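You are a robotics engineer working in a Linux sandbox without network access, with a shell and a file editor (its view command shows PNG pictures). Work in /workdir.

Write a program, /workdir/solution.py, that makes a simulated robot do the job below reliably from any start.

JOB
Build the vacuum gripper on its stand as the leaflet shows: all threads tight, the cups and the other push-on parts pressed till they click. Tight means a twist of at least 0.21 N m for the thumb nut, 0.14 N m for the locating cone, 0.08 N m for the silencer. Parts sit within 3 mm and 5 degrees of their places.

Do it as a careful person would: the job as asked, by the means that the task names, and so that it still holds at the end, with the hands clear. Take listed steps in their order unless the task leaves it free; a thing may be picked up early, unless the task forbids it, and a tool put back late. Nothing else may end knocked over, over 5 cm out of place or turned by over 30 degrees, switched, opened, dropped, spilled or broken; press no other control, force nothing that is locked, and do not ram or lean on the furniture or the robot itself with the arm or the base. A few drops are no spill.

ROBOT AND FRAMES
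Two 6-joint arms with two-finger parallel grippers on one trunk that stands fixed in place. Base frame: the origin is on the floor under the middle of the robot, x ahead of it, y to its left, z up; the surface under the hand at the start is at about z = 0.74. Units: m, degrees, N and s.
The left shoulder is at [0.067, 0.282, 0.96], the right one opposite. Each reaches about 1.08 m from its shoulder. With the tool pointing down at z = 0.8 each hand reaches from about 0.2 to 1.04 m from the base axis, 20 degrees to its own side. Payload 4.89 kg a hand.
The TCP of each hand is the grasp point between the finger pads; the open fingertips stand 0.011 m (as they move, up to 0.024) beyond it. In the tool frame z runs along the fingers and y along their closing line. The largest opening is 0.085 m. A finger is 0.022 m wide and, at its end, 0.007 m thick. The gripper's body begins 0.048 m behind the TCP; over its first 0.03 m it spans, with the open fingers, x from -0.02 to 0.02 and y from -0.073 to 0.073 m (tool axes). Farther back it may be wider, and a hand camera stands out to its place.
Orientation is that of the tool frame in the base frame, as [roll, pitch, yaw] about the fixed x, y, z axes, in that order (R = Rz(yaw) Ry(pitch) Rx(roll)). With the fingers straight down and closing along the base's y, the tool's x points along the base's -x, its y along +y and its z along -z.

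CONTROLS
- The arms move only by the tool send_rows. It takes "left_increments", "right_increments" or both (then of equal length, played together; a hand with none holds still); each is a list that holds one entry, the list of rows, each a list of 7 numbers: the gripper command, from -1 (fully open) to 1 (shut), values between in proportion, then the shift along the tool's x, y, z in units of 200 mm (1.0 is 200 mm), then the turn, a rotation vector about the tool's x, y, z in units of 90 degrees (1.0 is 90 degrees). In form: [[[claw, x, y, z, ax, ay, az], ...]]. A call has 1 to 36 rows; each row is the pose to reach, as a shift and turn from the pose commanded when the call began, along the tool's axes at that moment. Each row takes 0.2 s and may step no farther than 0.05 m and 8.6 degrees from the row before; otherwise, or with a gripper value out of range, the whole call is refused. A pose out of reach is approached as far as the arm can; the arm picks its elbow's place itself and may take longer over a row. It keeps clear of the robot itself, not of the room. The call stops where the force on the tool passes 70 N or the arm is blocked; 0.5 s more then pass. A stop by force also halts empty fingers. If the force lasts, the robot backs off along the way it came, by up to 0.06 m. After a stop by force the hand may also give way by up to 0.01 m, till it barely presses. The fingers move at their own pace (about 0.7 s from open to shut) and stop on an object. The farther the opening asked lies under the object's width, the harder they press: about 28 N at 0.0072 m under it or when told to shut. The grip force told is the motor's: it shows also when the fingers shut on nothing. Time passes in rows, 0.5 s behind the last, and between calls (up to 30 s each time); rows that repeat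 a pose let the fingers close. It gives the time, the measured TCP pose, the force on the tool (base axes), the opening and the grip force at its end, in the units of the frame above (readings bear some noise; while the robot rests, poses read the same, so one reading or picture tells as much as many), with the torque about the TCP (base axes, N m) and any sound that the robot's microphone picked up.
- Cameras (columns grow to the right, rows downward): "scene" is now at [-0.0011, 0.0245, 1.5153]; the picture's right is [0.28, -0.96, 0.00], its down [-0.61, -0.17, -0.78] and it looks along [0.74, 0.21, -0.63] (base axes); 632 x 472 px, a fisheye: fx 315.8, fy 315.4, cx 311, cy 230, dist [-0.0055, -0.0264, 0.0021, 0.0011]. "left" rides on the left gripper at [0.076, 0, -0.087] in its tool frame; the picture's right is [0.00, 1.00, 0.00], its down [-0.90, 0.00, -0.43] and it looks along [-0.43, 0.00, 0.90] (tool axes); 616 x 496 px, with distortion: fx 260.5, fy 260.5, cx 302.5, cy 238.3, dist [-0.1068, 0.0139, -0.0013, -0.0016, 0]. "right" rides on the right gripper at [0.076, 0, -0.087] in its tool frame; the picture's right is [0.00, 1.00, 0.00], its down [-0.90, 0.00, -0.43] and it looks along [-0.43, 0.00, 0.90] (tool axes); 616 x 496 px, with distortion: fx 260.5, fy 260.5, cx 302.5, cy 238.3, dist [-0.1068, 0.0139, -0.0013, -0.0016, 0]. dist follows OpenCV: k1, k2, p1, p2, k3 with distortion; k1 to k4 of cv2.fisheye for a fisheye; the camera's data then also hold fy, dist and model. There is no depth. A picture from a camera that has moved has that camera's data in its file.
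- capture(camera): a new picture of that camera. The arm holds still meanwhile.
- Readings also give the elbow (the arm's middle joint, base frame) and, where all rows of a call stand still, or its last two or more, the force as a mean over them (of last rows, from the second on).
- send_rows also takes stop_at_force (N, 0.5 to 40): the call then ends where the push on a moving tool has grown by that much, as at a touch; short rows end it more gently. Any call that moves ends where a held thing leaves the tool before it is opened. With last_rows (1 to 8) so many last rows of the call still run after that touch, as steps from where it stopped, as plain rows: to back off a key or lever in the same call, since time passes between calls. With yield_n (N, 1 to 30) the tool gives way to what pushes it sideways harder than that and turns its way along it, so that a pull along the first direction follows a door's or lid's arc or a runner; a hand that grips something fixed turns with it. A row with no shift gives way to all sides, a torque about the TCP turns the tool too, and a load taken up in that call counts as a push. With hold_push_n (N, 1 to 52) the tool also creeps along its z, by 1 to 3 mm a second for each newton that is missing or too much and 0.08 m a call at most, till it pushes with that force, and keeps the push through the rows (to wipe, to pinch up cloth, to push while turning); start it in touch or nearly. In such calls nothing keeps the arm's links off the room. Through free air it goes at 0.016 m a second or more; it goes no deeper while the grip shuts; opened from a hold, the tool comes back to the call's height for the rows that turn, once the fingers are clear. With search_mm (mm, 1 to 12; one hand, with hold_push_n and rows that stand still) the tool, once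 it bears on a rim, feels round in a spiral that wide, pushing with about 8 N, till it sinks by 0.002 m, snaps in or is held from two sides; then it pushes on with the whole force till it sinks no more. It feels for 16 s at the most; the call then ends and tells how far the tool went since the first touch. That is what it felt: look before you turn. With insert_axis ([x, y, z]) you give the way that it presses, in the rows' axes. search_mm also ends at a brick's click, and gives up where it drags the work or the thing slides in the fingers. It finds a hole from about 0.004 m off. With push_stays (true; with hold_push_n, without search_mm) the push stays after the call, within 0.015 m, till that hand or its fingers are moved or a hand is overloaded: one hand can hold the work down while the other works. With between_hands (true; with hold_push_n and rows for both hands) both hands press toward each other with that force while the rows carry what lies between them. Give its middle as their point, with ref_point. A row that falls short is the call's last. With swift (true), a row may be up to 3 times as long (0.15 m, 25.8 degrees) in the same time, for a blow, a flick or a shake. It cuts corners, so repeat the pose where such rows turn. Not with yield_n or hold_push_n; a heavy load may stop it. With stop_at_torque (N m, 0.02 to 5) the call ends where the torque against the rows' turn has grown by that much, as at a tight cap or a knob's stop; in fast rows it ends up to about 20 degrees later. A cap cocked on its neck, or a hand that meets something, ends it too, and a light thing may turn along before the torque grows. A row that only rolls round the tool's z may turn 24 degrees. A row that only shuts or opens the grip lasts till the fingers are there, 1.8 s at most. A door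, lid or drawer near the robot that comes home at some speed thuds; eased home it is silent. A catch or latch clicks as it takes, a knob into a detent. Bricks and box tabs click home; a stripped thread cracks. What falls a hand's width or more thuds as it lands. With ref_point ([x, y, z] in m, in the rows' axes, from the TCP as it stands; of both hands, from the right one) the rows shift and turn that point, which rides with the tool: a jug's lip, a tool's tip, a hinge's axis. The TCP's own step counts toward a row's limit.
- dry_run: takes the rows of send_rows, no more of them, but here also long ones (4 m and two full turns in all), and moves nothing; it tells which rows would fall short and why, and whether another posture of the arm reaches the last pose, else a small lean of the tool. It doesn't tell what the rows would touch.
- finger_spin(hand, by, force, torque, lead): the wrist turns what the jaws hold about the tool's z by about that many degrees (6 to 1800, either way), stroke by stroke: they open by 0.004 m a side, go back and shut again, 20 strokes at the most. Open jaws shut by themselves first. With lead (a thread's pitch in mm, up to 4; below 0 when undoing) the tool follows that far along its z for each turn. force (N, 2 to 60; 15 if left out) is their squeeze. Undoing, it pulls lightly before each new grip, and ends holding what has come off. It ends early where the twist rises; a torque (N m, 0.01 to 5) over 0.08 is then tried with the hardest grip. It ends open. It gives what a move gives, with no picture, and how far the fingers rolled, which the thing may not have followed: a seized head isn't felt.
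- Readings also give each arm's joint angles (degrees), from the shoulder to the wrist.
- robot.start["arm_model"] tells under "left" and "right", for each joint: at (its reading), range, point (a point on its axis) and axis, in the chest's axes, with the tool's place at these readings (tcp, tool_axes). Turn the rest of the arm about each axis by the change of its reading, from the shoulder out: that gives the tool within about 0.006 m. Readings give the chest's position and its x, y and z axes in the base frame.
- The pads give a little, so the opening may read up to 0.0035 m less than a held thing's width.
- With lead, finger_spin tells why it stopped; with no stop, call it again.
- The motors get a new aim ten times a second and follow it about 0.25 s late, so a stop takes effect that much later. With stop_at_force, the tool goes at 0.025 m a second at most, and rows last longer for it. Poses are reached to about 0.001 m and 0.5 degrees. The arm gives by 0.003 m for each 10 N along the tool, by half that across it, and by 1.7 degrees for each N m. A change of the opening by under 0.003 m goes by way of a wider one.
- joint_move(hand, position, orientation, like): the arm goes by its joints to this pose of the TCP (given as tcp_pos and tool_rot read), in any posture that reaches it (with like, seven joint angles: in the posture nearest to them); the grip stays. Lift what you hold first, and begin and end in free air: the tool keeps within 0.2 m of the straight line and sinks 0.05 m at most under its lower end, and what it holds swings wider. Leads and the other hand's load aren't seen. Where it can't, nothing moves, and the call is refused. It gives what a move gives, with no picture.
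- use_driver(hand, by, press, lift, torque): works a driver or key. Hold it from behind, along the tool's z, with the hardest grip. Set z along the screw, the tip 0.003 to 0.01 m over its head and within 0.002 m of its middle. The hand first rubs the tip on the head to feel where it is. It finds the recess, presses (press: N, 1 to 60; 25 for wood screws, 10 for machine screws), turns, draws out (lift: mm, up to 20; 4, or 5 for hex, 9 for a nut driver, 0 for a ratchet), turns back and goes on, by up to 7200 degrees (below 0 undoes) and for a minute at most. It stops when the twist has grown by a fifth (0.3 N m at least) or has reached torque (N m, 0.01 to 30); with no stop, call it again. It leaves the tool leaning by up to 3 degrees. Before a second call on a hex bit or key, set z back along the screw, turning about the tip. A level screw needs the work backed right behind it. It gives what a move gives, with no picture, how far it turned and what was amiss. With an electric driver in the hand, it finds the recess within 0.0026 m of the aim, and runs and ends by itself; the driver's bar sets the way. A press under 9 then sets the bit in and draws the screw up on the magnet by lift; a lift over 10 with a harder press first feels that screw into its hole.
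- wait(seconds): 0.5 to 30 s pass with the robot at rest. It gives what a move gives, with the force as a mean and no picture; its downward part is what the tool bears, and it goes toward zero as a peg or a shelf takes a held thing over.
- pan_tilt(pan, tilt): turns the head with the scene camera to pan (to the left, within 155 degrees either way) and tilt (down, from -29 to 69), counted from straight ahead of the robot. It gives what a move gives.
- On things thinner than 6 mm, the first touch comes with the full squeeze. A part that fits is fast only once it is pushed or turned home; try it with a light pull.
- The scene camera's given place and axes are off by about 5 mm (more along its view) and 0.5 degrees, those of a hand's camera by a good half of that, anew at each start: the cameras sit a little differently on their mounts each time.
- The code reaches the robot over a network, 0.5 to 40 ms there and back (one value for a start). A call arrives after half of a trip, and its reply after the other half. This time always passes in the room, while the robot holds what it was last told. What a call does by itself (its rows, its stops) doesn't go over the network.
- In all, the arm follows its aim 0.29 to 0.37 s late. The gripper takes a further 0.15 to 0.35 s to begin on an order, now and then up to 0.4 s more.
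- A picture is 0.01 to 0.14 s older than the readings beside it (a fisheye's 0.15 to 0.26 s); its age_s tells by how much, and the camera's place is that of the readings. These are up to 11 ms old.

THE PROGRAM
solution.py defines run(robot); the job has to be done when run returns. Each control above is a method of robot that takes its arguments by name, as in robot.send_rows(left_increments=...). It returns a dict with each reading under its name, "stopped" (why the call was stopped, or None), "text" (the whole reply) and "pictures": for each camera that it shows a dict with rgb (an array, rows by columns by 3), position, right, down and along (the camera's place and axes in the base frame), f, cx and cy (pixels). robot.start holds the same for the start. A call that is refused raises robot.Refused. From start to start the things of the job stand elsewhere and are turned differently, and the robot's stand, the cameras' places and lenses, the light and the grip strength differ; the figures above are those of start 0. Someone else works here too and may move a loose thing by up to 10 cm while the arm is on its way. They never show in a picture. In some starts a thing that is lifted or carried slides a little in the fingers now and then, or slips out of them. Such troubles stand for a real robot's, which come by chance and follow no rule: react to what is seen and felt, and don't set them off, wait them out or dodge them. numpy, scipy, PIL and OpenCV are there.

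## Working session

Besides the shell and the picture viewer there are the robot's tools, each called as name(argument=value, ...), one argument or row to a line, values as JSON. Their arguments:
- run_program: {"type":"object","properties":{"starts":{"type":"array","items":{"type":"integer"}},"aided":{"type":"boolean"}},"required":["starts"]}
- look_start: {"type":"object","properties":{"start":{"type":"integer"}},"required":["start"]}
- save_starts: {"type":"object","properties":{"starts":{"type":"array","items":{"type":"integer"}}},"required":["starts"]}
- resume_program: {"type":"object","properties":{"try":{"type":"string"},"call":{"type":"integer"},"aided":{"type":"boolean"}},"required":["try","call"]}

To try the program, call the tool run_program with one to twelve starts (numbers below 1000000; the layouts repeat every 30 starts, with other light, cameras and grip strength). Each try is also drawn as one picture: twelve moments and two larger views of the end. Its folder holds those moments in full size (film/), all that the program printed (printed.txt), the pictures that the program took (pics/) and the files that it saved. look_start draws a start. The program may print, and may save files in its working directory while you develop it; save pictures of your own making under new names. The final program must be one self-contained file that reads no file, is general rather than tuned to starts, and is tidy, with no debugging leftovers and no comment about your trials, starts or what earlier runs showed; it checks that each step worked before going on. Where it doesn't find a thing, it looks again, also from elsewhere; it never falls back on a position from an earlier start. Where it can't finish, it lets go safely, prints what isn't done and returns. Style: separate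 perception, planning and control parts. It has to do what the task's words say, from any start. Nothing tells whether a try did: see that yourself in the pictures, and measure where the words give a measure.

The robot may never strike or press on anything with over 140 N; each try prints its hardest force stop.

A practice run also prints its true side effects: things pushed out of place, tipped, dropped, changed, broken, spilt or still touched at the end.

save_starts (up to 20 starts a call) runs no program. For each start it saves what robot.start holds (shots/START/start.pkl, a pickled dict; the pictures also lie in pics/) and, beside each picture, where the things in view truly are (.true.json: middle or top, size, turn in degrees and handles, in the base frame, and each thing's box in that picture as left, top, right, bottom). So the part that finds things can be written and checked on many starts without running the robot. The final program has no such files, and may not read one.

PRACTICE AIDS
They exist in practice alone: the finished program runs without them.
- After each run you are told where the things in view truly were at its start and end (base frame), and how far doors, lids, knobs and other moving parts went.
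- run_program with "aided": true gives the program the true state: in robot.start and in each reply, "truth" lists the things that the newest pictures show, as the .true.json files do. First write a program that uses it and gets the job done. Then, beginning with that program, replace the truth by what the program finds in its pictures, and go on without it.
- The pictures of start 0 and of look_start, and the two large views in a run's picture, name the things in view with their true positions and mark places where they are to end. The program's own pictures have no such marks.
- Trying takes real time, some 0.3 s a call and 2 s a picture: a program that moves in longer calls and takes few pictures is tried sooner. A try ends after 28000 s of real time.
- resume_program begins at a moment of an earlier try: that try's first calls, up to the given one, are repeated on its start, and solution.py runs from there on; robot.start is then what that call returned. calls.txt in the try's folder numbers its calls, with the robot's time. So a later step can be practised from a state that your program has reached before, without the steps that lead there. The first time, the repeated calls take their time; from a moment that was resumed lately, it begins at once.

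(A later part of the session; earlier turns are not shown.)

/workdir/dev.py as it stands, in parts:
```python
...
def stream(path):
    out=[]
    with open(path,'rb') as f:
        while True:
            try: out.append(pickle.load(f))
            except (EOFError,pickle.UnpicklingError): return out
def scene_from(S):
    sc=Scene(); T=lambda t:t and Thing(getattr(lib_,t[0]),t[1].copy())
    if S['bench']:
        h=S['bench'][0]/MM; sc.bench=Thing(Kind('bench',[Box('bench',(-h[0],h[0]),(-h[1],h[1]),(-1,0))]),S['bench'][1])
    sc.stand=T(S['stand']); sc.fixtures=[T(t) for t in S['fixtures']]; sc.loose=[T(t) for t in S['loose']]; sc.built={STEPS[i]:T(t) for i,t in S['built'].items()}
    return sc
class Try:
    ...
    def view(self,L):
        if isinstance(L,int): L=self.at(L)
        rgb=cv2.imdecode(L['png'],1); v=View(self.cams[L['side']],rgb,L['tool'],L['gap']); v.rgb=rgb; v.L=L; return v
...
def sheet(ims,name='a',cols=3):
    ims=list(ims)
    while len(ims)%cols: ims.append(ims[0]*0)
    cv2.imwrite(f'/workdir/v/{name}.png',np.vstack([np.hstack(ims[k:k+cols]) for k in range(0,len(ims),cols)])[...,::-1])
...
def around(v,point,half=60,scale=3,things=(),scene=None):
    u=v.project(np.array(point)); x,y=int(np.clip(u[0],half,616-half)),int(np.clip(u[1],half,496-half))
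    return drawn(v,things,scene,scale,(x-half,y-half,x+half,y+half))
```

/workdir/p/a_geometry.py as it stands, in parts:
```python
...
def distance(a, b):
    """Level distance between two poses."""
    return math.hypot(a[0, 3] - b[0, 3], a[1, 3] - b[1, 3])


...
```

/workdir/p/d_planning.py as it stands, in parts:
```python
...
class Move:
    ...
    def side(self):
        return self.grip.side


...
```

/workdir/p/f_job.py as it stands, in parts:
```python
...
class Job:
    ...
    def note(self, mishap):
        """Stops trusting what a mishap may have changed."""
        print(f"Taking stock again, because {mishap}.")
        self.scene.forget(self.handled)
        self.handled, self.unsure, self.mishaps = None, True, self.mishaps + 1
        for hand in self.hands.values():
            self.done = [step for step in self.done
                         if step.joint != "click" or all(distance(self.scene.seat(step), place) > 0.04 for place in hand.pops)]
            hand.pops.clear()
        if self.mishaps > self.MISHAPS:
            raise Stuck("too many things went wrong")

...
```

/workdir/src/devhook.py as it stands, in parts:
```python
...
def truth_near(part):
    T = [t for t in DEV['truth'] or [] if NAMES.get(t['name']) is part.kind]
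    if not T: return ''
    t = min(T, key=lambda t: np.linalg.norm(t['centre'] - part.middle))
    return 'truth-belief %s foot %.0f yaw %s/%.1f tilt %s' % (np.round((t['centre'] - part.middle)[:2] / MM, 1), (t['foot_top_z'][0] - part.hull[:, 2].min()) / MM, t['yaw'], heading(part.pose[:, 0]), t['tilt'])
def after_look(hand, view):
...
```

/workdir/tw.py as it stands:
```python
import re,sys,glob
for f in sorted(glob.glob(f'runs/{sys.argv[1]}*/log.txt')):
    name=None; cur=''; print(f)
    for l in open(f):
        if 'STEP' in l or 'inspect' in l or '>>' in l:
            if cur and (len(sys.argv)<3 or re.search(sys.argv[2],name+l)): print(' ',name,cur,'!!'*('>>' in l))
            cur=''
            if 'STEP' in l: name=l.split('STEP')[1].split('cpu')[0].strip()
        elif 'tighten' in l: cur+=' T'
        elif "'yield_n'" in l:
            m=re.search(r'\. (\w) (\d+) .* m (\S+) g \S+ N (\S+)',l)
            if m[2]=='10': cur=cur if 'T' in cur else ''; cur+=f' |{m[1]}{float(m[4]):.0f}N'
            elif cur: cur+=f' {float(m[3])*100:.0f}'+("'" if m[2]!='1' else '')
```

```bash
cd /workdir && for r in 84 85 86 87 88 89 90 91 92 93 94 96; do echo == $r; grep -E "INJECT|SWEEP|LACKING|identified|  take.*tilt [1-9]|>> .*(tight|met|ran|stopped|seen|click|pin|stay|taken)" runs/029_start$r/log.txt | sed -E 's/ +/ /g; s/Taking stock again, because//; s/array//g; s/np\.(True|False)_/\1/; s/truth-belief/tb/; s/ cpu [0-9]+//; s/^ ?([0-9]+) [0-9.]+/\1/; s/\. / /g; s/\.\]/]/g; s/[(),'"'"']//g' | cut -c1-130; done
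```

```text
== 84
81 identified thumb nut [ 660. -503. 750] tilt 0 True fit 1.01 tb [-0.3 0.5] foot -0 yaw 167.0/104.5 tilt 0
105 INJECT plug 18 21 at [-155 -10 31]
186 identified plug [728. 4. 750] tilt 90 False fit 1.22 
199 identified thumb nut [ 661. -503. 750] tilt 0 True fit 1.00 tb [-0.5 0.4] foot -0 yaw 167.0/100.4 tilt 0
199 take plug [733 -18 750] tilt 90 right 90 0 -60 cost 15.7 to [ 740. -460. 740] 0
209 INJECT plug 27 32 at [ -99 -494 67]
291 identified plug [ 793. -412. 762] tilt 0 True fit 1.19 
304 identified thumb nut [ 660. -503. 750] tilt 0 True fit 1.05 tb [-0.3 0.4] foot -0 yaw 167.0/102.5 tilt 0
329 INJECT spring 15 31 at [ -2 -118 23]
411 identified thumb nut [ 660. -503. 750] tilt 0 True fit 1.05 tb [-0.3 0.3] foot -0 yaw 167.0/170.2 tilt 0
424 identified spring [798. -40. 748] tilt 90 False fit 0.56 tb [-0.5 0.1] foot -3 yaw -174.0/-174.7 tilt 90
424 take spring [796 -29 748] tilt 90 right 90 0 45 cost 8.9 to [ 920. -260. 740] 0
522 identified thumb nut [ 660. -503. 750] tilt 0 True fit 1.01 tb [-0.4 0.4] foot -0 yaw 167.0/112.2 tilt 0
535 identified spring [ 920. -261. 750] tilt 176 False fit 1.09 tb [-0.3 0.5] foot 2 yaw -102.0/48.5 tilt 180
535 take spring [ 921 -261 739] tilt 176 right 90 0 30 cost 6.6 to [ 920. -260. 740] 0
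630 identified thumb nut [ 660. -503. 750] tilt 0 True fit 1.03 tb [-0.5 0.5] foot -0 yaw 167.0/108.4 tilt 0
643 identified spring [ 920. -262. 751] tilt 3 True fit 1.10 tb [-0.8 0.6] foot 1 yaw 170.0/109.0 tilt 180
715 INJECT thumb nut 27 27 at [ 1 -88 117]
797 identified thumb nut [1025. -75. 750] tilt 180 False fit 1.01 tb [-0.1 -0.3] foot -0 yaw 0.0/19.1 tilt 180
810 identified thumb nut [ 660. -503. 750] tilt 0 True fit 1.03 tb [-0.4 0.4] foot -0 yaw 167.0/94.8 tilt 0
830 take thumb nut [1025 -75 759] tilt 180 right 180 0 130 cost 13.0 to [ 725. -448. 753] 90
930 identified thumb nut [ 660. -504. 750] tilt 0 True fit 1.01 tb [-0.2 0.7] foot -0 yaw 167.0/-6.8 tilt 0
943 identified thumb nut [ 729. -436. 753] tilt 90 False fit 1.03 tb [-0.1 -0.5] foot -3 yaw -150.0/-150.6 tilt 90
943 take thumb nut [ 734 -445 753] tilt 90 right 90 0 -45 cost 8.8 to [ 740. -480. 740] 0
952 INJECT thumb nut 10 18 at [-133 -484 24]
1034 identified thumb nut [ 660. -504. 750] tilt 0 True fit 1.07 tb [-0.2 0.5] foot -0 yaw 167.0/-15.8 tilt 0
1047 identified thumb nut [ 715. -411. 753] tilt 90 False fit 1.07 tb [-0.5 0.2] foot -5 yaw -153.0/-152.2 tilt 90
1047 take thumb nut [ 719 -420 753] tilt 90 right 90 0 -55 cost 9.3 to [ 740. -480. 740] 0
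1143 identified thumb nut [ 741. -481. 750] tilt 0 True fit 0.98 tb [-0.6 0.7] foot -0 yaw -134.0/9.5 tilt 0
1156 identified thumb nut [ 660. -503. 750] tilt 0 True fit 1.05 tb [-0.5 0.4] foot -0 yaw 167.0/120.0 tilt 0
1164 INJECT thumb nut 18 27 at [ -30 -190 86]
1247 identified thumb nut [ 827. -177. 753] tilt 90 False fit 0.96 tb [-0.6 0.2] foot -1 yaw -48.0/130.5 tilt 90
1260 identified thumb nut [ 660. -503. 750] tilt 0 True fit 1.04 tb [-0.3 0.4] foot -0 yaw 167.0/114.5 tilt 0
1260 take thumb nut [ 819 -183 753] tilt 90 right 90 0 100 cost 7.1 to [ 740. -470. 753] 90
1268 INJECT thumb nut 23 23 at [-115 -521 33]
1350 identified thumb nut [ 738. -454. 750] tilt 0 True fit 0.99 tb [-0.8 0.6] foot -0 yaw -161.0/-168.6 tilt 0
1363 identified thumb nut [ 660. -504. 750] tilt 0 True fit 1.04 tb [-0.4 0.5] foot -0 yaw 167.0/112.9 tilt 0
1371 INJECT thumb nut 28 29 at [ 1 -88 117]
1453 identified thumb nut [836. -89. 750] tilt 180 False fit 0.95 tb [0.2 0 ] foot -0 yaw -76.0/3.6 tilt 180
1466 identified thumb nut [ 660. -503. 750] tilt 0 True fit 1.04 tb [-0.3 0.5] foot -0 yaw 167.0/38.8 tilt 0
1621 >>  the right thumb nut did not get tight.
1704 identified thumb nut [836. -89. 750] tilt 180 False fit 1.00 tb [0.3 0 ] foot -0 yaw -76.0/22.2 tilt 180
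1717 identified thumb nut [855. -38. 835] tilt 0 False fit 0.81 tb [ 0.4 -0.2] foot -0 yaw -27.0/-90.4 tilt 0
1882 identified thumb nut [836. -89. 750] tilt 180 False fit 0.99 tb [0.3 0.1] foot 0 yaw -76.0/21.6 tilt 180
1964 identified thumb nut [836. -89. 750] tilt 180 False fit 1.02 tb [ 0.4 -0 ] foot 0 yaw -76.0/-100.7 tilt 180
1964 >> Stopping because no way was found to fit the left thumb nut.
== 85
169 identified beam [923. 210. 766] tilt 0 True fit 1.16 tb [0.3 0.1] foot -0 yaw 105.0/105.0 tilt 0
632 INJECT filter 20 35 at [ 71 -209 55]
713 identified filter [ 928. -213. 757] tilt 0 True fit 1.17 
721 INJECT filter 19 19 at [ 0 -26 139]
801 identified filter [855. 25. 858] tilt 0 False fit 1.21 
886 INJECT cone 24 24 at [ -2 -144 112]
968 identified cone [853. -94. 850] tilt 0 False fit 1.32 tb [-0.4 0 ] foot 0 yaw 158.0/-90.6 tilt 0
1148 INJECT spring 18 30 at [181 71 69]
1227 identified spring [1049. 162. 751] tilt 0 True fit 1.22 tb [-0.4 -0.1] foot 0 yaw 106.0/98.8 tilt 0
1235 INJECT spring 6 17 at [157 64 72]
1314 identified spring [1031. 140. 751] tilt 0 True fit 1.29 tb [-0.8 0.2] foot 0 yaw 106.0/92.9 tilt 0
1325 INJECT spring 23 26 at [ 91 -89 146]
1405 identified spring [934. 66. 751] tilt 0 True fit 0.92 tb [-0.3 -0.1] foot 0 yaw -14.0/-29.3 tilt 0
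1495 identified spring [724. 338. 752] tilt 0 True fit 0.92 tb [-0.6 0.6] foot -0 yaw -63.0/-106.1 tilt 0
1516 SWEEP spring [1031 140 751] left [ -3 -20 0] lean 30
1600 identified spring [1031. 125. 751] tilt 0 True fit 1.18 tb [-0.6 -0.1] foot 0 yaw 105.0/103.7 tilt 0
1600 SWEEP spring [1031 125 751] left [ -3 -20 0] lean 45
1686 identified spring [1031. 111. 752] tilt 0 True fit 1.21 tb [0.2 0.2] foot -0 yaw 112.0/82.1 tilt 0
1820 >> Stopping because no way was found to fit the spring 1 on the left cross arm.
== 86
187 identified spring [964. 38. 751] tilt 0 True fit 1.16 tb [-0.5 -0 ] foot 0 yaw 36.0/-1.8 tilt 0
272 INJECT cross arm 21 26 at [ -0 -45 104]
350 identified cross arm [867. 71. 808] tilt 146 False fit 1.05 tb [-12 0.2] foot -7 yaw 89.0/-1.3 tilt 146
446 identified cross arm [867. 71. 808] tilt 146 False fit 1.02 tb [-12.7 0.2] foot -7 yaw 89.0/-1.5 tilt 146
524 identified cross arm [831. 72. 808] tilt 147 False fit 0.93 tb [22.8 -0.8] foot -7 yaw 89.0/-1.4 tilt 146
524 >> Stopping because no way was found to fit the left cross arm.
== 87
171 identified spring [821. 60. 751] tilt 0 True fit 1.12 tb [-0.3 -0.5] foot 0 yaw 88.0/43.1 tilt 0
274 identified spring [822. 61. 751] tilt 0 True fit 1.21 tb [-0.7 -0 ] foot 0 yaw 92.0/101.6 tilt 0
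694 INJECT silencer 23 24 at [ 0 25 139]
773 identified silencer [823. 151. 801] tilt 89 False fit 0.85 tb [-0.1 0.4] foot -3 yaw 10.0/10.0 tilt 90
850 identified None None
905 identified silencer [823. 150. 801] tilt 89 False fit 0.84 tb [-0 0.5] foot -3 yaw 10.0/10.2 tilt 90
982 identified None None
1037 identified silencer [823. 151. 801] tilt 90 False fit 0.86 tb [-0.1 0.4] foot -3 yaw 10.0/10.1 tilt 90
1037 >> Stopping because no way was found to fit the silencer.
== 88
93 INJECT silencer 34 35 at [-115 340 31]
171 identified silencer [742. 445. 760] tilt 0 True fit 0.95 
213 INJECT beam 9 16 at [-7 74 79]
291 identified beam [854. 230. 789] tilt 19 False fit 0.95 tb [0.2 0.3] foot -21 yaw -38.0/-37.7 tilt 19
291 take beam [853 222 765] tilt 19 left 0 0 -5 cost 5.9 to [860. 300. 740] 0
384 identified beam [859. 299. 766] tilt 0 True fit 1.07 tb [-0.4 -0.5] foot -0 yaw -30.0/-29.9 tilt 0
393 INJECT beam 14 15 at [ 0 0 80]
472 identified beam [859. 112. 823] tilt 10 False fit 0.86 tb [-0 0.1] foot -13 yaw -89.0/-89.2 tilt 11
472 take beam [856 109 798] tilt 10 left 0 0 -5 cost 5.0 to [860. 300. 740] 0
564 identified beam [861. 301. 766] tilt 0 True fit 1.06 tb [-0.5 0.3] foot -0 yaw -30.0/-29.8 tilt 0
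958 INJECT silencer 11 22 at [-53 176 84]
1037 identified silencer [786. 327. 750] tilt 90 False fit 1.01 
1037 take silencer [793 309 750] tilt 90 left 90 0 45 cost 8.7 to [780. 320. 740] 0
1130 identified silencer [779. 320. 760] tilt 0 True fit 0.97 
1138 INJECT silencer 25 28 at [ 1 25 140]
1218 identified silencer [936. 156. 760] tilt 180 False fit 0.86 
1298 identified silencer [936. 156. 760] tilt 180 False fit 0.86 
1378 identified silencer [936. 156. 760] tilt 180 False fit 0.82 
1378 >> Stopping because no way was found to fit the silencer.
== 89
429 INJECT ejector 19 26 at [ -4 -70 129]
510 identified ejector [ 750. -103. 755] tilt 90 False fit 1.17 tb [ 0.8 -0.1] foot 0 yaw -71.0/-71.5 tilt 90
523 identified spring [ 720. -147. 752] tilt 0 True fit 1.20 tb [-0.8 -0.7] foot 0 yaw 112.0/-165.7 tilt 0
523 take ejector [ 733 -109 755] tilt 90 right 90 90 110 cost 12.0 to [ 880. -342. 755] 90
619 identified ejector [ 880. -361. 755] tilt 90 False fit 1.13 tb [-0 -0.5] foot 0 yaw 180.0/179.8 tilt 90
619 take ejector [ 880 -342 755] tilt 90 right 90 90 45 cost 8.6 to [ 880. -400. 740] 0
716 identified ejector [ 880. -400. 758] tilt 0 True fit 1.29 tb [ 0.1 -0.3] foot -0 yaw -89.0/-89.4 tilt 0
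768 INJECT silencer 5 18 at [ -71 -161 85]
848 identified silencer [ 797. -158. 750] tilt 90 False fit 0.96 tb [ 0.2 -0.3] foot -3 yaw 22.0/21.7 tilt 90
848 take silencer [ 790 -139 750] tilt 90 right 90 0 -60 cost 17.4 to [ 740. -240. 740] 0
946 identified silencer [ 740. -241. 760] tilt 0 True fit 1.02 
1042 INJECT filter 5 18 at [ 36 -206 87]
1123 identified filter [ 907. -218. 757] tilt 1 True fit 1.16 
1123 take filter [ 907 -218 741] tilt 1 right 0 0 5 cost 0.6 to filter
1194 INJECT sensor 23 25 at [-50 -17 93]
1274 identified sensor [805. 13. 819] tilt 0 False fit 0.95 
1370 identified sensor [ 741. -220. 768] tilt 0 True fit 1.22 
1578 INJECT spring 10 11 at [-91 89 146]
1659 identified spring [626. 395. 750] tilt 177 False fit 0.90 tb [-0.4 -0.4] foot 2 yaw -77.0/-106.7 tilt 180
1659 take spring [627 395 739] tilt 177 left 90 0 -30 cost 5.9 to [740. 400. 740] 0
1668 INJECT spring 8 11 at [-115 350 23]
1747 identified spring [710. 387. 748] tilt 90 False fit 0.75 tb [ 0.3 -0.5] foot -2 yaw -42.0/-39.7 tilt 90
1747 take spring [702 378 748] tilt 90 left 90 0 45 cost 8.6 to [740. 380. 740] 0
1839 identified spring [740. 380. 750] tilt 6 False fit 1.10 tb [-1.1 -0.3] foot 2 yaw -70.0/102.2 tilt 0
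1839 take spring [741 380 739] tilt 6 left 0 0 -5 cost 4.1 to [740. 380. 740] 0
1932 identified spring [738. 380. 752] tilt 0 True fit 1.05 tb [-1.1 0.5] foot -0 yaw -41.0/120.9 tilt 0
== 90
175 identified thumb nut [965. -54. 750] tilt 0 True fit 1.06 tb [0.2 0.1] foot -0 yaw -70.0/151.8 tilt 0
705 INJECT filter 23 27 at [ -0 -25 153]
786 identified filter [901. -11. 802] tilt 8 False fit 1.09 tb [0.3 0.1] foot -1 yaw -56.0/95.3 tilt 6
868 identified filter [901. -11. 802] tilt 7 False fit 1.12 tb [0.4 0 ] foot -1 yaw -56.0/-35.1 tilt 6
950 identified filter [901. -11. 802] tilt 8 False fit 1.13 tb [0.4 0.2] foot -1 yaw -56.0/170.3 tilt 6
950 >> Stopping because no way was found to fit the filter.
== 91
476 INJECT ejector 18 21 at [ 0 -0 111]
556 identified ejector [1054. 118. 755] tilt 90 False fit 1.19 tb [-0.1 -0.8] foot -0 yaw 8.0/7.9 tilt 90
556 SWEEP ejector [1054 118 755] left [-15 -26 0] lean 45
640 identified ejector [1054. 118. 755] tilt 90 False fit 1.21 tb [-0.1 -0.7] foot -0 yaw 8.0/8.0 tilt 90
640 SWEEP ejector [1054 118 755] left [ -5 -30 0] lean 30
725 identified ejector [1054. 115. 755] tilt 90 False fit 1.21 tb [-0.4 -0.9] foot -0 yaw 8.0/8.0 tilt 90
725 SWEEP ejector [1054 115 755] left [ -5 -30 0] lean 30
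810 identified ejector [1054. 110. 755] tilt 90 False fit 1.21 tb [ 0 -0.3] foot -0 yaw 8.0/7.9 tilt 90
810 SWEEP ejector [1054 110 755] left [ 15 -13 0] lean 30
894 identified ejector [1055. 109. 755] tilt 90 False fit 1.23 tb [0.1 0.1] foot -0 yaw 9.0/9.4 tilt 90
894 SWEEP ejector [1055 109 755] left [ 15 -13 0] lean 30
978 identified ejector [1055. 109. 755] tilt 90 False fit 1.24 tb [0.3 0.1] foot -0 yaw 9.0/9.5 tilt 90
978 SWEEP ejector [1055 109 755] left [ 15 -13 0] lean 30
1062 identified ejector [1055. 109. 755] tilt 90 False fit 1.17 tb [0.3 0.3] foot -0 yaw 9.0/9.3 tilt 90
1062 SWEEP ejector [1055 109 755] left [ 15 -13 0] lean 30
1146 identified ejector [1055. 108. 755] tilt 90 False fit 1.19 tb [-0.1 0.3] foot -0 yaw 10.0/10.0 tilt 90
1226 identified ejector [1055. 108. 755] tilt 90 False fit 1.26 tb [-0.3 -0 ] foot -0 yaw 10.0/10.4 tilt 90
1226 SWEEP ejector [1055 108 755] left [ -5 -30 0] lean 30
1310 identified ejector [1055. 105. 755] tilt 90 False fit 1.26 tb [ 0.3 -0.5] foot -0 yaw 10.0/9.7 tilt 90
1390 identified ejector [1055. 105. 755] tilt 90 False fit 1.23 tb [ 0.1 -0.4] foot -0 yaw 10.0/9.6 tilt 90
1470 identified ejector [1055. 105. 755] tilt 90 False fit 1.22 tb [ 0.1 -0.4] foot -0 yaw 10.0/9.6 tilt 90
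1470 >> Stopping because no way was found to fit the ejector.
== 92
75 INJECT cup 7 10 at [-115 -190 28]
157 identified cup [ 767. -220. 755] tilt 0 True fit 1.48 tb [-0.2 -0.1] foot -0 yaw -76.0/-119.4 tilt 0
168 INJECT beam 15 15 at [-0 0 80]
248 identified beam [850. -51. 820] tilt 8 False fit 1.14 tb [0.4 0.2] foot -0 yaw -93.0/-93.0 tilt 8
261 identified plug [ 829. -234. 762] tilt 0 True fit 1.14 
261 take beam [853 -51 794] tilt 8 left 0 0 0 cost 5.1 to [840. 160. 740] 0
356 identified beam [840. 159. 766] tilt 0 True fit 1.12 tb [-0.5 0.2] foot -0 yaw 0.0/-0.2 tilt 0
365 INJECT beam 16 16 at [-0 0 80]
445 identified beam [855. -50. 810] tilt 0 False fit 1.03 tb [0.5 0.1] foot 0 yaw -90.0/-89.8 tilt 0
568 identified cross arm [781. 379. 766] tilt 0 True fit 1.25 tb [-0.3 0 ] foot 0 yaw 83.0/-7.0 tilt 0
656 identified cross arm [797. 310. 766] tilt 0 True fit 1.21 tb [ 0 -0.4] foot 0 yaw 82.0/172.1 tilt 0
665 INJECT cross arm 15 18 at [ -0 87 117]
744 identified cross arm [856. 47. 823] tilt 90 False fit 1.26 tb [-0.2 -0.4] foot 1 yaw -86.0/-0.0 tilt 90
824 identified cross arm [856. 48. 823] tilt 90 False fit 1.26 tb [ 0.1 -0.5] foot 1 yaw -86.0/-0.0 tilt 90
904 identified cross arm [911. 48. 823] tilt 91 False fit 0.76 tb [-55.4 -0.5] foot 1 yaw -86.0/-0.1 tilt 90
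904 >> Stopping because no way was found to fit the left cross arm.
== 93
559 INJECT filter 15 15 at [ -0 -25 140]
640 identified filter [854. -75. 858] tilt 1 False fit 1.21 
640 take filter [854 -75 842] tilt 1 right 0 0 0 cost 0.3 to filter
662 INJECT plug 14 18 at [ 50 18 103]
743 identified plug [905. -74. 814] tilt 0 False fit 0.86 
839 identified plug [ 940. -281. 762] tilt 0 True fit 1.20 
847 INJECT plug 17 18 at [50 18 93]
928 identified plug [880. 44. 762] tilt 0 True fit 0.74 
1010 identified plug [876. 61. 750] tilt 90 False fit 0.70 
1092 identified plug [876. 66. 750] tilt 90 False fit 0.71 
1092 SWEEP plug [876 66 750] left [ 15 -26 0] lean 60
1180 identified plug [877. 53. 769] tilt 20 False fit 0.83 
1262 identified plug [879. 63. 750] tilt 90 False fit 0.71 
1262 SWEEP plug [879 63 750] left [ 5 -30 0] lean 60
1350 identified plug [879. 55. 762] tilt 180 False fit 0.74 
1350 >> Stopping because DEV cap.
== 94
112 INJECT beam 14 14 at [-0 0 80]
191 identified beam [856. 51. 810] tilt 0 False fit 1.04 tb [-0.5 -0.5] foot 0 yaw -90.0/-90.0 tilt 0
213 INJECT cross arm 12 25 at [-13 130 106]
292 identified cross arm [838. 240. 753] tilt 90 False fit 1.06 tb [-0.8 -0.2] foot 0 yaw -89.0/-176.8 tilt 90
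393 identified cross arm [838. 240. 753] tilt 90 False fit 1.11 tb [-0.5 -0.3] foot 0 yaw -89.0/-176.8 tilt 90
472 identified cross arm [838. 240. 753] tilt 90 False fit 1.11 tb [-0.5 -0.3] foot 0 yaw -89.0/-176.7 tilt 90
472 >> Stopping because no way was found to fit the left cross arm.
== 96
161 INJECT cross arm 21 32 at [-67 126 101]
240 identified cross arm [780. 238. 766] tilt 0 True fit 1.23 tb [-0.2 -0.2] foot 0 yaw 114.0/23.7 tilt 0
253 identified spring [718. 158. 752] tilt 0 True fit 1.04 tb [-0.2 -0.1] foot -0 yaw 86.0/68.7 tilt 0
261 INJECT cross arm 18 19 at [ -0 -88 117]
341 identified cross arm [851. -21. 845] tilt 0 False fit 1.26 tb [-0.1 -0.3] foot 0 yaw 92.0/-178.2 tilt 0
423 identified cross arm [851. -21. 845] tilt 0 False fit 1.28 tb [ 0 -0.3] foot 0 yaw 92.0/-178.2 tilt 0
505 identified cross arm [851. -21. 845] tilt 0 False fit 1.26 tb [-0 -0.3] foot -0 yaw 92.0/-178.2 tilt 0
505 >> Stopping because no way was found to fit the right cross arm.
```

```bash
cd /workdir && cat dev.py
```

```text
import sys,os,glob,pickle,time,types
os.environ.setdefault('OPENBLAS_NUM_THREADS','1')
sys.path.insert(0,'/workdir'); import build
_n='lib_%d'%os.getpid(); open(f'/tmp/{_n}.py','w').write(build.source(os.environ.get('UPTO','z'))); sys.path.insert(0,'/tmp')
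lib_=__import__(_n); globals().update({k:v for k,v in vars(lib_).items() if not k.startswith('__')})
np.set_printoptions(suppress=True,precision=2,linewidth=220)
NAMES={'gripper beam':BEAM,'cross arm':CROSS_ARM,'vacuum ejector':EJECTOR,'thumb nut':NUT,'silencer':SILENCER,'vacuum filter':FILTER,'air coupling':PLUG,'part sensor':SENSOR,'locating cone':CONE,'coil spring':SPRING,'bellows cup':CUP}
KN={v:k for k,v in vars(lib_).items() if isinstance(v,Kind)}
def load(run):
    D=pickle.load(open(run+'/survey.pkl','rb')); cams={}; views=[]; truth={}
    for s in D['shots']:
        pic=dict(s['pic']); pic['rgb']=cv2.imdecode(pic['rgb'],1)
        if s['side'] not in cams: cams[s['side']]=Camera(pic,s['tool'])
        v=View(cams[s['side']],pic['rgb'],s['tool'],s['gap']); v.name=s['name']; v.side=s['side']; v.rgb=pic['rgb']; views.append(v)
        for t in s['truth']:
            if t['name'] in NAMES: truth[t['name'],round(t['centre'][0],2),round(t['centre'][1],2)]=t
    T=[]
    for t in truth.values():
        k=NAMES[t['name']]; th=Thing(k,frame((*t['centre'][:2],TABLE),(0,0,t['yaw']+(90 if k is CROSS_ARM else 0))))
        if not any(distance(th.pose,o.pose)<.005 for o in T): T.append(th)
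    return views,list(cams.values()),T,D['start']
def stream(path):
    out=[]
    with open(path,'rb') as f:
        while True:
            try: out.append(pickle.load(f))
            except (EOFError,pickle.UnpicklingError): return out
def scene_from(S):
    sc=Scene(); T=lambda t:t and Thing(getattr(lib_,t[0]),t[1].copy())
    if S['bench']:
        h=S['bench'][0]/MM; sc.bench=Thing(Kind('bench',[Box('bench',(-h[0],h[0]),(-h[1],h[1]),(-1,0))]),S['bench'][1])
    sc.stand=T(S['stand']); sc.fixtures=[T(t) for t in S['fixtures']]; sc.loose=[T(t) for t in S['loose']]; sc.built={STEPS[i]:T(t) for i,t in S['built'].items()}
    return sc
class Try:
    def __init__(self,run):
        self.run=glob.glob('/workdir/runs/'+run)[0]; self.start=pickle.load(open(self.run+'/start.pkl','rb')); self.looks=stream(self.run+'/looks.pkl')
        tool=lambda s:frame(self.start[s+'_tcp_pos'])@frame(turn=Rotation.from_euler('xyz',self.start[s+'_tool_rot'],degrees=True).as_rotvec(degrees=True))
        self.cams={s:Camera(self.start['pictures'][s],tool(s)) for s in ('left','right')}
        for s,c in self.cams.items(): c.first=c.mount; c.mount=self.looks[-1]['state']['mounts'][s]
        self.arms={s:Arm(self.start,s) for s in self.cams}
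    def view(self,L):
        if isinstance(L,int): L=self.at(L)
        rgb=cv2.imdecode(L['png'],1); v=View(self.cams[L['side']],rgb,L['tool'],L['gap']); v.rgb=rgb; v.L=L; return v
    def at(self,call): return min(self.looks,key=lambda L:abs(L['call']-call))
    def scene(self,L):
        if isinstance(L,int): L=self.at(L)
        return scene_from(L['state'])
def drawn(v,things,scene=None,scale=1,crop=(0,0,616,400)):
    im=cv2.resize(v.image,None,fx=scale,fy=scale,interpolation=cv2.INTER_CUBIC)
    for t in things:
        P=sightings(v,t,scene or things,2)[0]
        if len(P):
            for u in v.project(P): cv2.circle(im,tuple(np.round(((u+.5)*scale-.5)*16).astype(int)),10,(255,0,255),-1,cv2.LINE_AA,4)
    return im[crop[1]*scale:crop[3]*scale,crop[0]*scale:crop[2]*scale]
def sheet(ims,name='a',cols=3):
    ims=list(ims)
    while len(ims)%cols: ims.append(ims[0]*0)
    cv2.imwrite(f'/workdir/v/{name}.png',np.vstack([np.hstack(ims[k:k+cols]) for k in range(0,len(ims),cols)])[...,::-1])
def overlay(views,things,name='a',scale=1,cols=3,crop=(0,0,616,400),scene=None):
    sheet([drawn(v,things,scene,scale,crop) for v in views],name,cols)
RUNS=sorted(glob.glob('/workdir/runs/019_*'))
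def around(v,point,half=60,scale=3,things=(),scene=None):
    u=v.project(np.array(point)); x,y=int(np.clip(u[0],half,616-half)),int(np.clip(u[1],half,496-half))
    return drawn(v,things,scene,scale,(x-half,y-half,x+half,y+half))
```

```bash
cd /workdir && cat > t9.py <<'EOF'
from dev import *
ims=[]
for r in sys.argv[1].split(','):
    T=Try(r if '_' in r else f'029_start{r}'); L=[l for l in T.looks if l['tag']=='examine'][-4:]
    sc=scene_from(stream(T.run+'/states.pkl')[-1]); odd=[p for p in sc.loose if not p.standing] or [min(sc.loose,key=lambda p:distance(p.pose,sc.stand.pose))]
    p=odd[-1]; row=[around(T.view(l),p.middle,80,2) for l in (L[0],L[3])]
    cv2.putText(row[0],r+' '+p.kind.name,(4,16),0,.6,(255,255,0),2); ims+=row
sheet(ims,'a',4)
EOF
python t9.py 84,85,86,87,88,90,91,92,93,94,96
```

```text
(no output)
```

View /workdir/v/a.png

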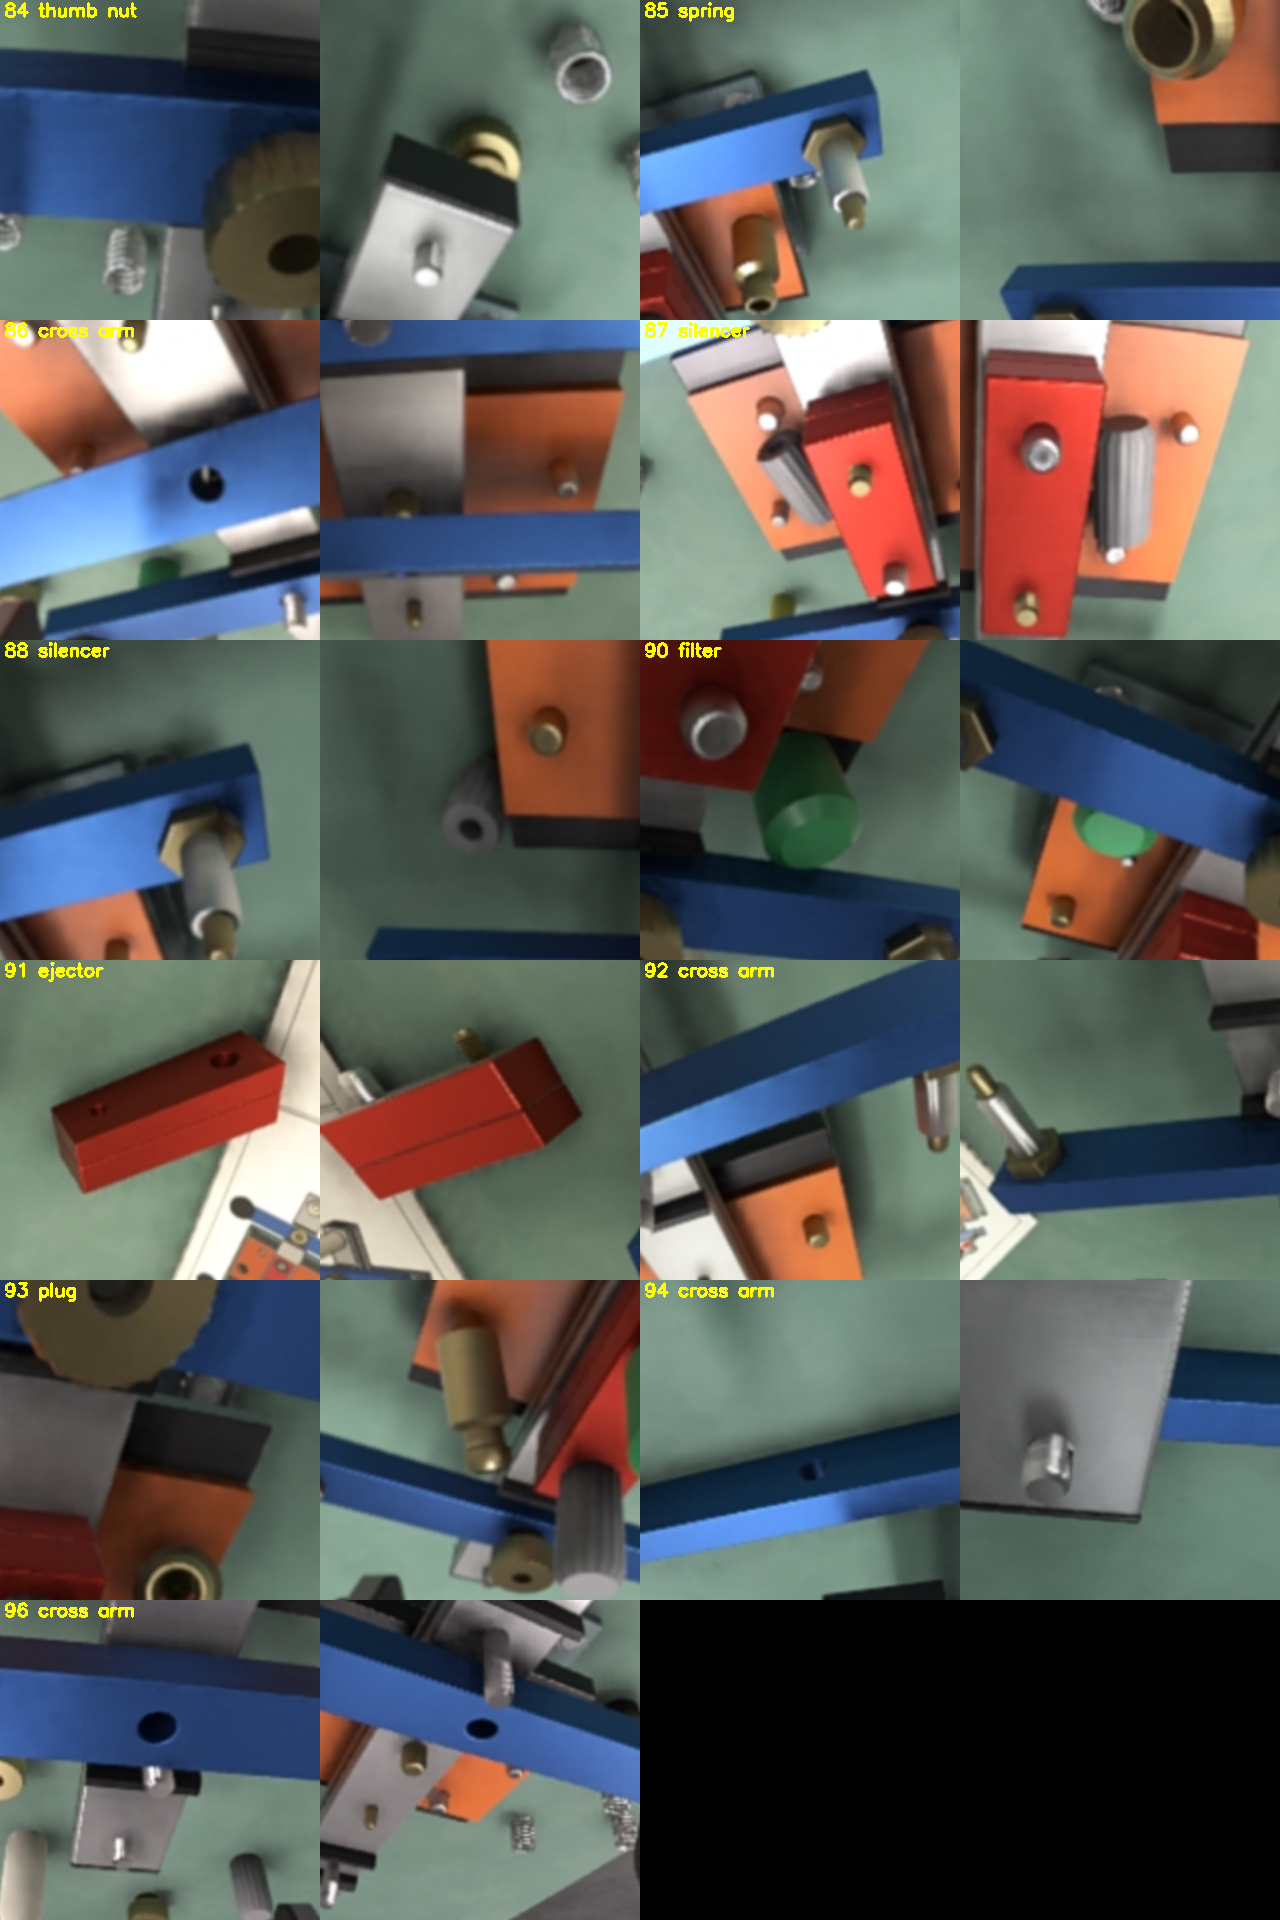

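```bash
cd /workdir
python tw.py 029 nut | cut -c1-330 | head -40; cat p/a_geometry.py
```

```text
runs/029_start84/log.txt
  right thumb nut  |r15N 6' 5' 12' 12 5 9 3 T 12 19 12 10 11 4 4 |r22N T 11 16 23 21 18 15 17 12 2 7 11 20 19 16 13 8 T 9 7 17 23 25 18 16 14 10 5 4 16 22 16 14 14 T 10 9 12 20 23 17 20 15 12 5 8 14 23 18 20 14 !!
  right thumb nut  |r15N 13' 14 15 9 4 T 8 15 19 13 11 14 7 |r22N T 19 11 9 21 25 28 20 16 15 14 3 15 21 25 16 18 T 18 14 12 12 22 29 27 19 21 14 7 12 17 25 24 20 T 19 16 14 12 20 27 26 23 17 12 11 8 12 20 29 15 
runs/029_start85/log.txt
  right thumb nut  |r15N 1' 4' 13' 9 10 10 4 T 11 15 16 13 9 9 6 |r18N T 6 13 23 24 13 14 12 12 4 9 16 22 14 14 13 5 T 17 16 24 20 29 34 
  left thumb nut  |l15N 13' 9 11 5 6 T 4 12 18 9 10 15 7 |l19N T 9 10 17 25 14 16 16 7 6 7 9 16 15 13 14 6 T 16 11 18 32 
runs/029_start86/log.txt
runs/029_start87/log.txt
  right thumb nut  |l13N 3' 13' 8 11 19 21 T 14 21 16 10 8 10 13 |l23N T 17 12 12 19 24 26 22 21 17 10 18 21 27 24 21 22 T 38 
  left thumb nut  |l15N 3' 7' 18 20 18 15 T 9 9 5 16 19 18 17 |l23N T 17 23 26 28 22 24 20 19 12 19 22 24 22 19 20 11 T 25 25 37 
runs/029_start88/log.txt
  right thumb nut  |l16N -1' 2' 9' 10 11 10 2 T 14 13 16 12 9 12 5 |l26N T 12 7 9 20 24 24 18 13 13 10 15 23 29 24 18 15 T 28 21 16 23 30 41 
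  left thumb nut  |l16N 4' 12' 10 8 10 15 T 19 16 13 11 4 3 6 |l26N T 19 14 13 10 13 25 24 24 17 15 12 13 21 23 21 24 T 37 
runs/029_start89/log.txt
  right thumb nut  |r16N 7' 15' 11 7 5 10 T 20 20 16 15 11 4 9 |r24N T 19 15 15 13 23 29 31 
  left thumb nut  |l16N 4' 11' 9 0 9 19 T 18 14 14 8 2 13 15 |l25N T 16 14 19 22 25 31 
runs/029_start90/log.txt
  right thumb nut  |r14N 1' 3' 14' 11 10 2 7 T 13 13 10 12 9 10 4 |r23N T 4 7 13 25 19 15 16 11 3 10 19 26 16 20 12 13 T 19 7 12 18 27 28 24 18 10 5 21 24 26 24 23 19 T 22 15 7 13 15 22 22 18 22 17 9 22 27 33 
  left thumb nut  |l14N -1' 7' 8 5 2 10 9' 8 8 6 15 T 12 12 12 12 8 0 4 |l22N T 19 15 12 9 7 10 12 16 11 16 6 1 15 15 19 19 T 29 24 22 17 16 8 14 22 29 25 18 18 19 17 23 31 
runs/029_start91/log.txt
  right thumb nut  |r12N 1' 12' 21 8 11 6 T 8 9 11 18 14 9 5 |r18N T 21 18 18 14 13 10 10 8 10 18 16 15 11 6 4 16 T 21 26 31 
  left thumb nut  |l15N -1' 16' 9 12 9 5 T 11 19 18 12 12 11 -1 |l25N T 24 21 18 14 10 20 27 27 28 19 19 17 15 8 17 21 T 22 28 28 22 19 21 20 26 35 
runs/029_start92/log.txt
runs/029_start93/log.txt
  right thumb nut  |r11N -2' 10' 9 1 16 15 T 17 17 10 9 8 3 13 |r23N T 21 14 8 11 18 21 27 21 17 13 6 13 23 24 22 17 T 36 
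  left thumb nut  |l11N 0' 12' 18 17 11 12 T 3 4 5 11 16 12 14 |l19N T 11 14 25 17 15 17 15 9 3 22 25 14 15 14 15 9 T 17 21 32 
runs/029_start94/log.txt
runs/029_start96/log.txt
"""Builds the vacuum gripper on its stand, step by step as the leaflet shows.

Parts of this file: geometry, the kit, perception, planning, control, the job.
Lengths are in metres (the kit's drawings in millimetres), angles in degrees.
"""
import functools
import itertools
import math
import re
from dataclasses import dataclass, field

import cv2
import numpy as np
from scipy import ndimage
from scipy.spatial.transform import Rotation

# ======================================================================================
# Geometry
# ======================================================================================

MM = 0.001
TABLE = 0.74
UP = np.array([0.0, 0.0, 1.0])
SIDES = "left", "right"


def frame(place=(0, 0, 0), turn=(0, 0, 0)):
    """A 4 x 4 pose from a place and a rotation vector."""
    pose = np.eye(4)
    pose[:3, :3] = cv2.Rodrigues(np.radians(np.array(turn, float)))[0]
    pose[:3, 3] = place
    return pose


def inverse(pose):
    return np.linalg.inv(pose)


def apply(pose, points):
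    return np.asarray(points) @ pose[:3, :3].T + pose[:3, 3]


def apply_each(poses, points):
    return points @ poses[:, :3, :3].transpose(0, 2, 1) + poses[:, None, :3, 3]


def shifted(pose, by):
    return frame(by) @ pose


def raised(pose, by):
    return shifted(pose, by * UP)


def turn_of(pose):
    """The rotation vector of a pose."""
    return Rotation.from_matrix(pose[:3, :3]).as_rotvec(degrees=True)


def wrap(angle):
    return (angle + 180) % 360 - 180


def heading(vector):
    return math.degrees(math.atan2(vector[1], vector[0]))


def distance(a, b):
    """Level distance between two poses."""
    return math.hypot(a[0, 3] - b[0, 3], a[1, 3] - b[1, 3])


def tool_poses(coordinates):
    """Tool poses from rows of x, y, z, yaw, lean and pitch. At yaw 0 the camera is on the robot's side;
    the lean tips the closing line, and a positive pitch points the fingers away from the camera's side."""
    rows = np.reshape(coordinates, (-1, 6))
    poses = np.tile(np.eye(4), (len(rows), 1, 1))
    poses[:, :3, :3] = Rotation.from_euler("ZXY", rows[:, 3:] * (1, 1, -1) + (0, 0, 180), degrees=True).as_matrix()
    poses[:, :3, 3] = rows[:, :3]
    return poses.reshape(*np.shape(coordinates)[:-1], 4, 4)


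def tool_pose(place, yaw, pitch=0.0):
    return tool_poses([*place, yaw, 0, pitch])


def line(start, goal, step, turn=8.0):
    """Poses from start to goal, no farther apart than the step and the turn."""
    change = inverse(start) @ goal
    shift, rotation = change[:3, 3], turn_of(change)
    count = max(1, math.ceil(np.linalg.norm(shift) / step), math.ceil(np.linalg.norm(rotation) / turn))
    return [start @ frame(shift * share, rotation * share) for share in np.arange(1, count + 1) / count]


def fingertip(gap):
    """How far the fingertips stand beyond the TCP at this opening."""
    return math.sqrt(0.0571 ** 2 - (gap / 2 - 0.0054) ** 2) - 0.0324


class Arm:
    """Closed-form reach of one arm, from the model that the robot gives. It takes one pose or a stack of them."""

    ROLL_LIMIT = 171

    def __init__(self, start, side):
        model = start["arm_model"][side]
        points = np.array(model["point"]) + start["chest position"]
        across, along = np.array(model["axis"][1]), np.array(model["axis"][6])
        tcp = np.array(model["tcp"]) + start["chest position"]
        self.base = points[0]
        self.outward = np.sign(self.base[1])
        self.offset = float((points[6] - points[0]) @ across)
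        self.upper = float(np.linalg.norm(np.cross(points[3] - points[1], across)))
        self.fore = float(np.linalg.norm(np.cross(points[4] - points[3], across)))
        self.wrist = float(np.linalg.norm(np.cross(points[6] - points[5], along)))
        self.hand = abs(float((tcp - points[5]) @ along))

    def _wrist(self, tool):
        """The normal of the arm's plane, the wrist's centre, and the way of the link that leads to it."""
        centre = tool[..., :3, 3] - self.hand * tool[..., :3, 2]
        x, y = centre[..., 0] - self.base[0], centre[..., 1] - self.base[1]
        azimuth = np.arctan2(y, x) - np.arcsin(np.clip(self.offset / np.hypot(x, y), -1, 1))
        normal = np.stack([-np.sin(azimuth), np.cos(azimuth), 0 * azimuth], axis=-1)
        link = np.cross(tool[..., :3, 2], normal)
        return normal, centre, link / np.linalg.norm(link, axis=-1, keepdims=True)

    def azimuth(self, tool):
        return heading(self._wrist(tool)[0]) - 90

    def slack(self, tool):
        """By how much the arm could stretch farther."""
        normal, centre, link = self._wrist(tool)
        return self.upper + self.fore - np.linalg.norm(centre - self.wrist * link - self.offset * normal - self.base, axis=-1)

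    def roll(self, tool):
        """The last joint's angle, counted like a yaw."""
        link = self._wrist(tool)[2]
        return np.degrees(np.arctan2(-(link * tool[..., :3, 1]).sum(-1), -(link * tool[..., :3, 0]).sum(-1)))

    def reaches(self, tool):
        return (self.slack(tool) > 0.003) & (abs(self.roll(tool)) < self.ROLL_LIMIT) & (tool[..., 1, 3] * self.outward > -0.3)

    def coordinates(self, tool):
        """The row for tool_poses, with the yaw counted the way that the last joint allows."""
        yaw, lean, turn = Rotation.from_matrix(tool[:3, :3]).as_euler("ZXY", degrees=True)
        near = self.azimuth(tool) + self.roll(tool)
        return np.array([*tool[:3, 3], near + wrap(yaw - near), lean, wrap(180 - turn)])

    def drawn_in(self, tool, slack=0.003):
        """The pose, moved toward the arm's base as far as needed to reach it."""
        tool = np.array(tool)
        for _ in range(6):
            inward = (self.base - tool[..., :3, 3]) * (1, 1, 0)
            tool[..., :3, 3] += inward * (np.maximum(slack - self.slack(tool), 0) / np.linalg.norm(inward, axis=-1))[..., None]
        return tool

    def underside(self, tool):
        """Points under the wrist's three housings and the end of the forearm."""
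        normal, centre, link = self._wrist(tool)
        bend = centre - self.wrist * link
        corners = [bend - (self.offset + 0.02) * normal, bend, bend - 0.02 * link, centre, centre + 0.07 * tool[..., :3, 2]]
        spine = np.concatenate([np.linspace(a, b, 4, axis=-2) for a, b in zip(corners, corners[1:])], axis=-2)
        rim = [(0.048 * math.cos(angle), 0.048 * math.sin(angle), -0.04) for angle in np.radians(range(0, 360, 45))]
        return np.concatenate([spine + offset for offset in [(0, 0, -0.058), *rim]], axis=-2)
```

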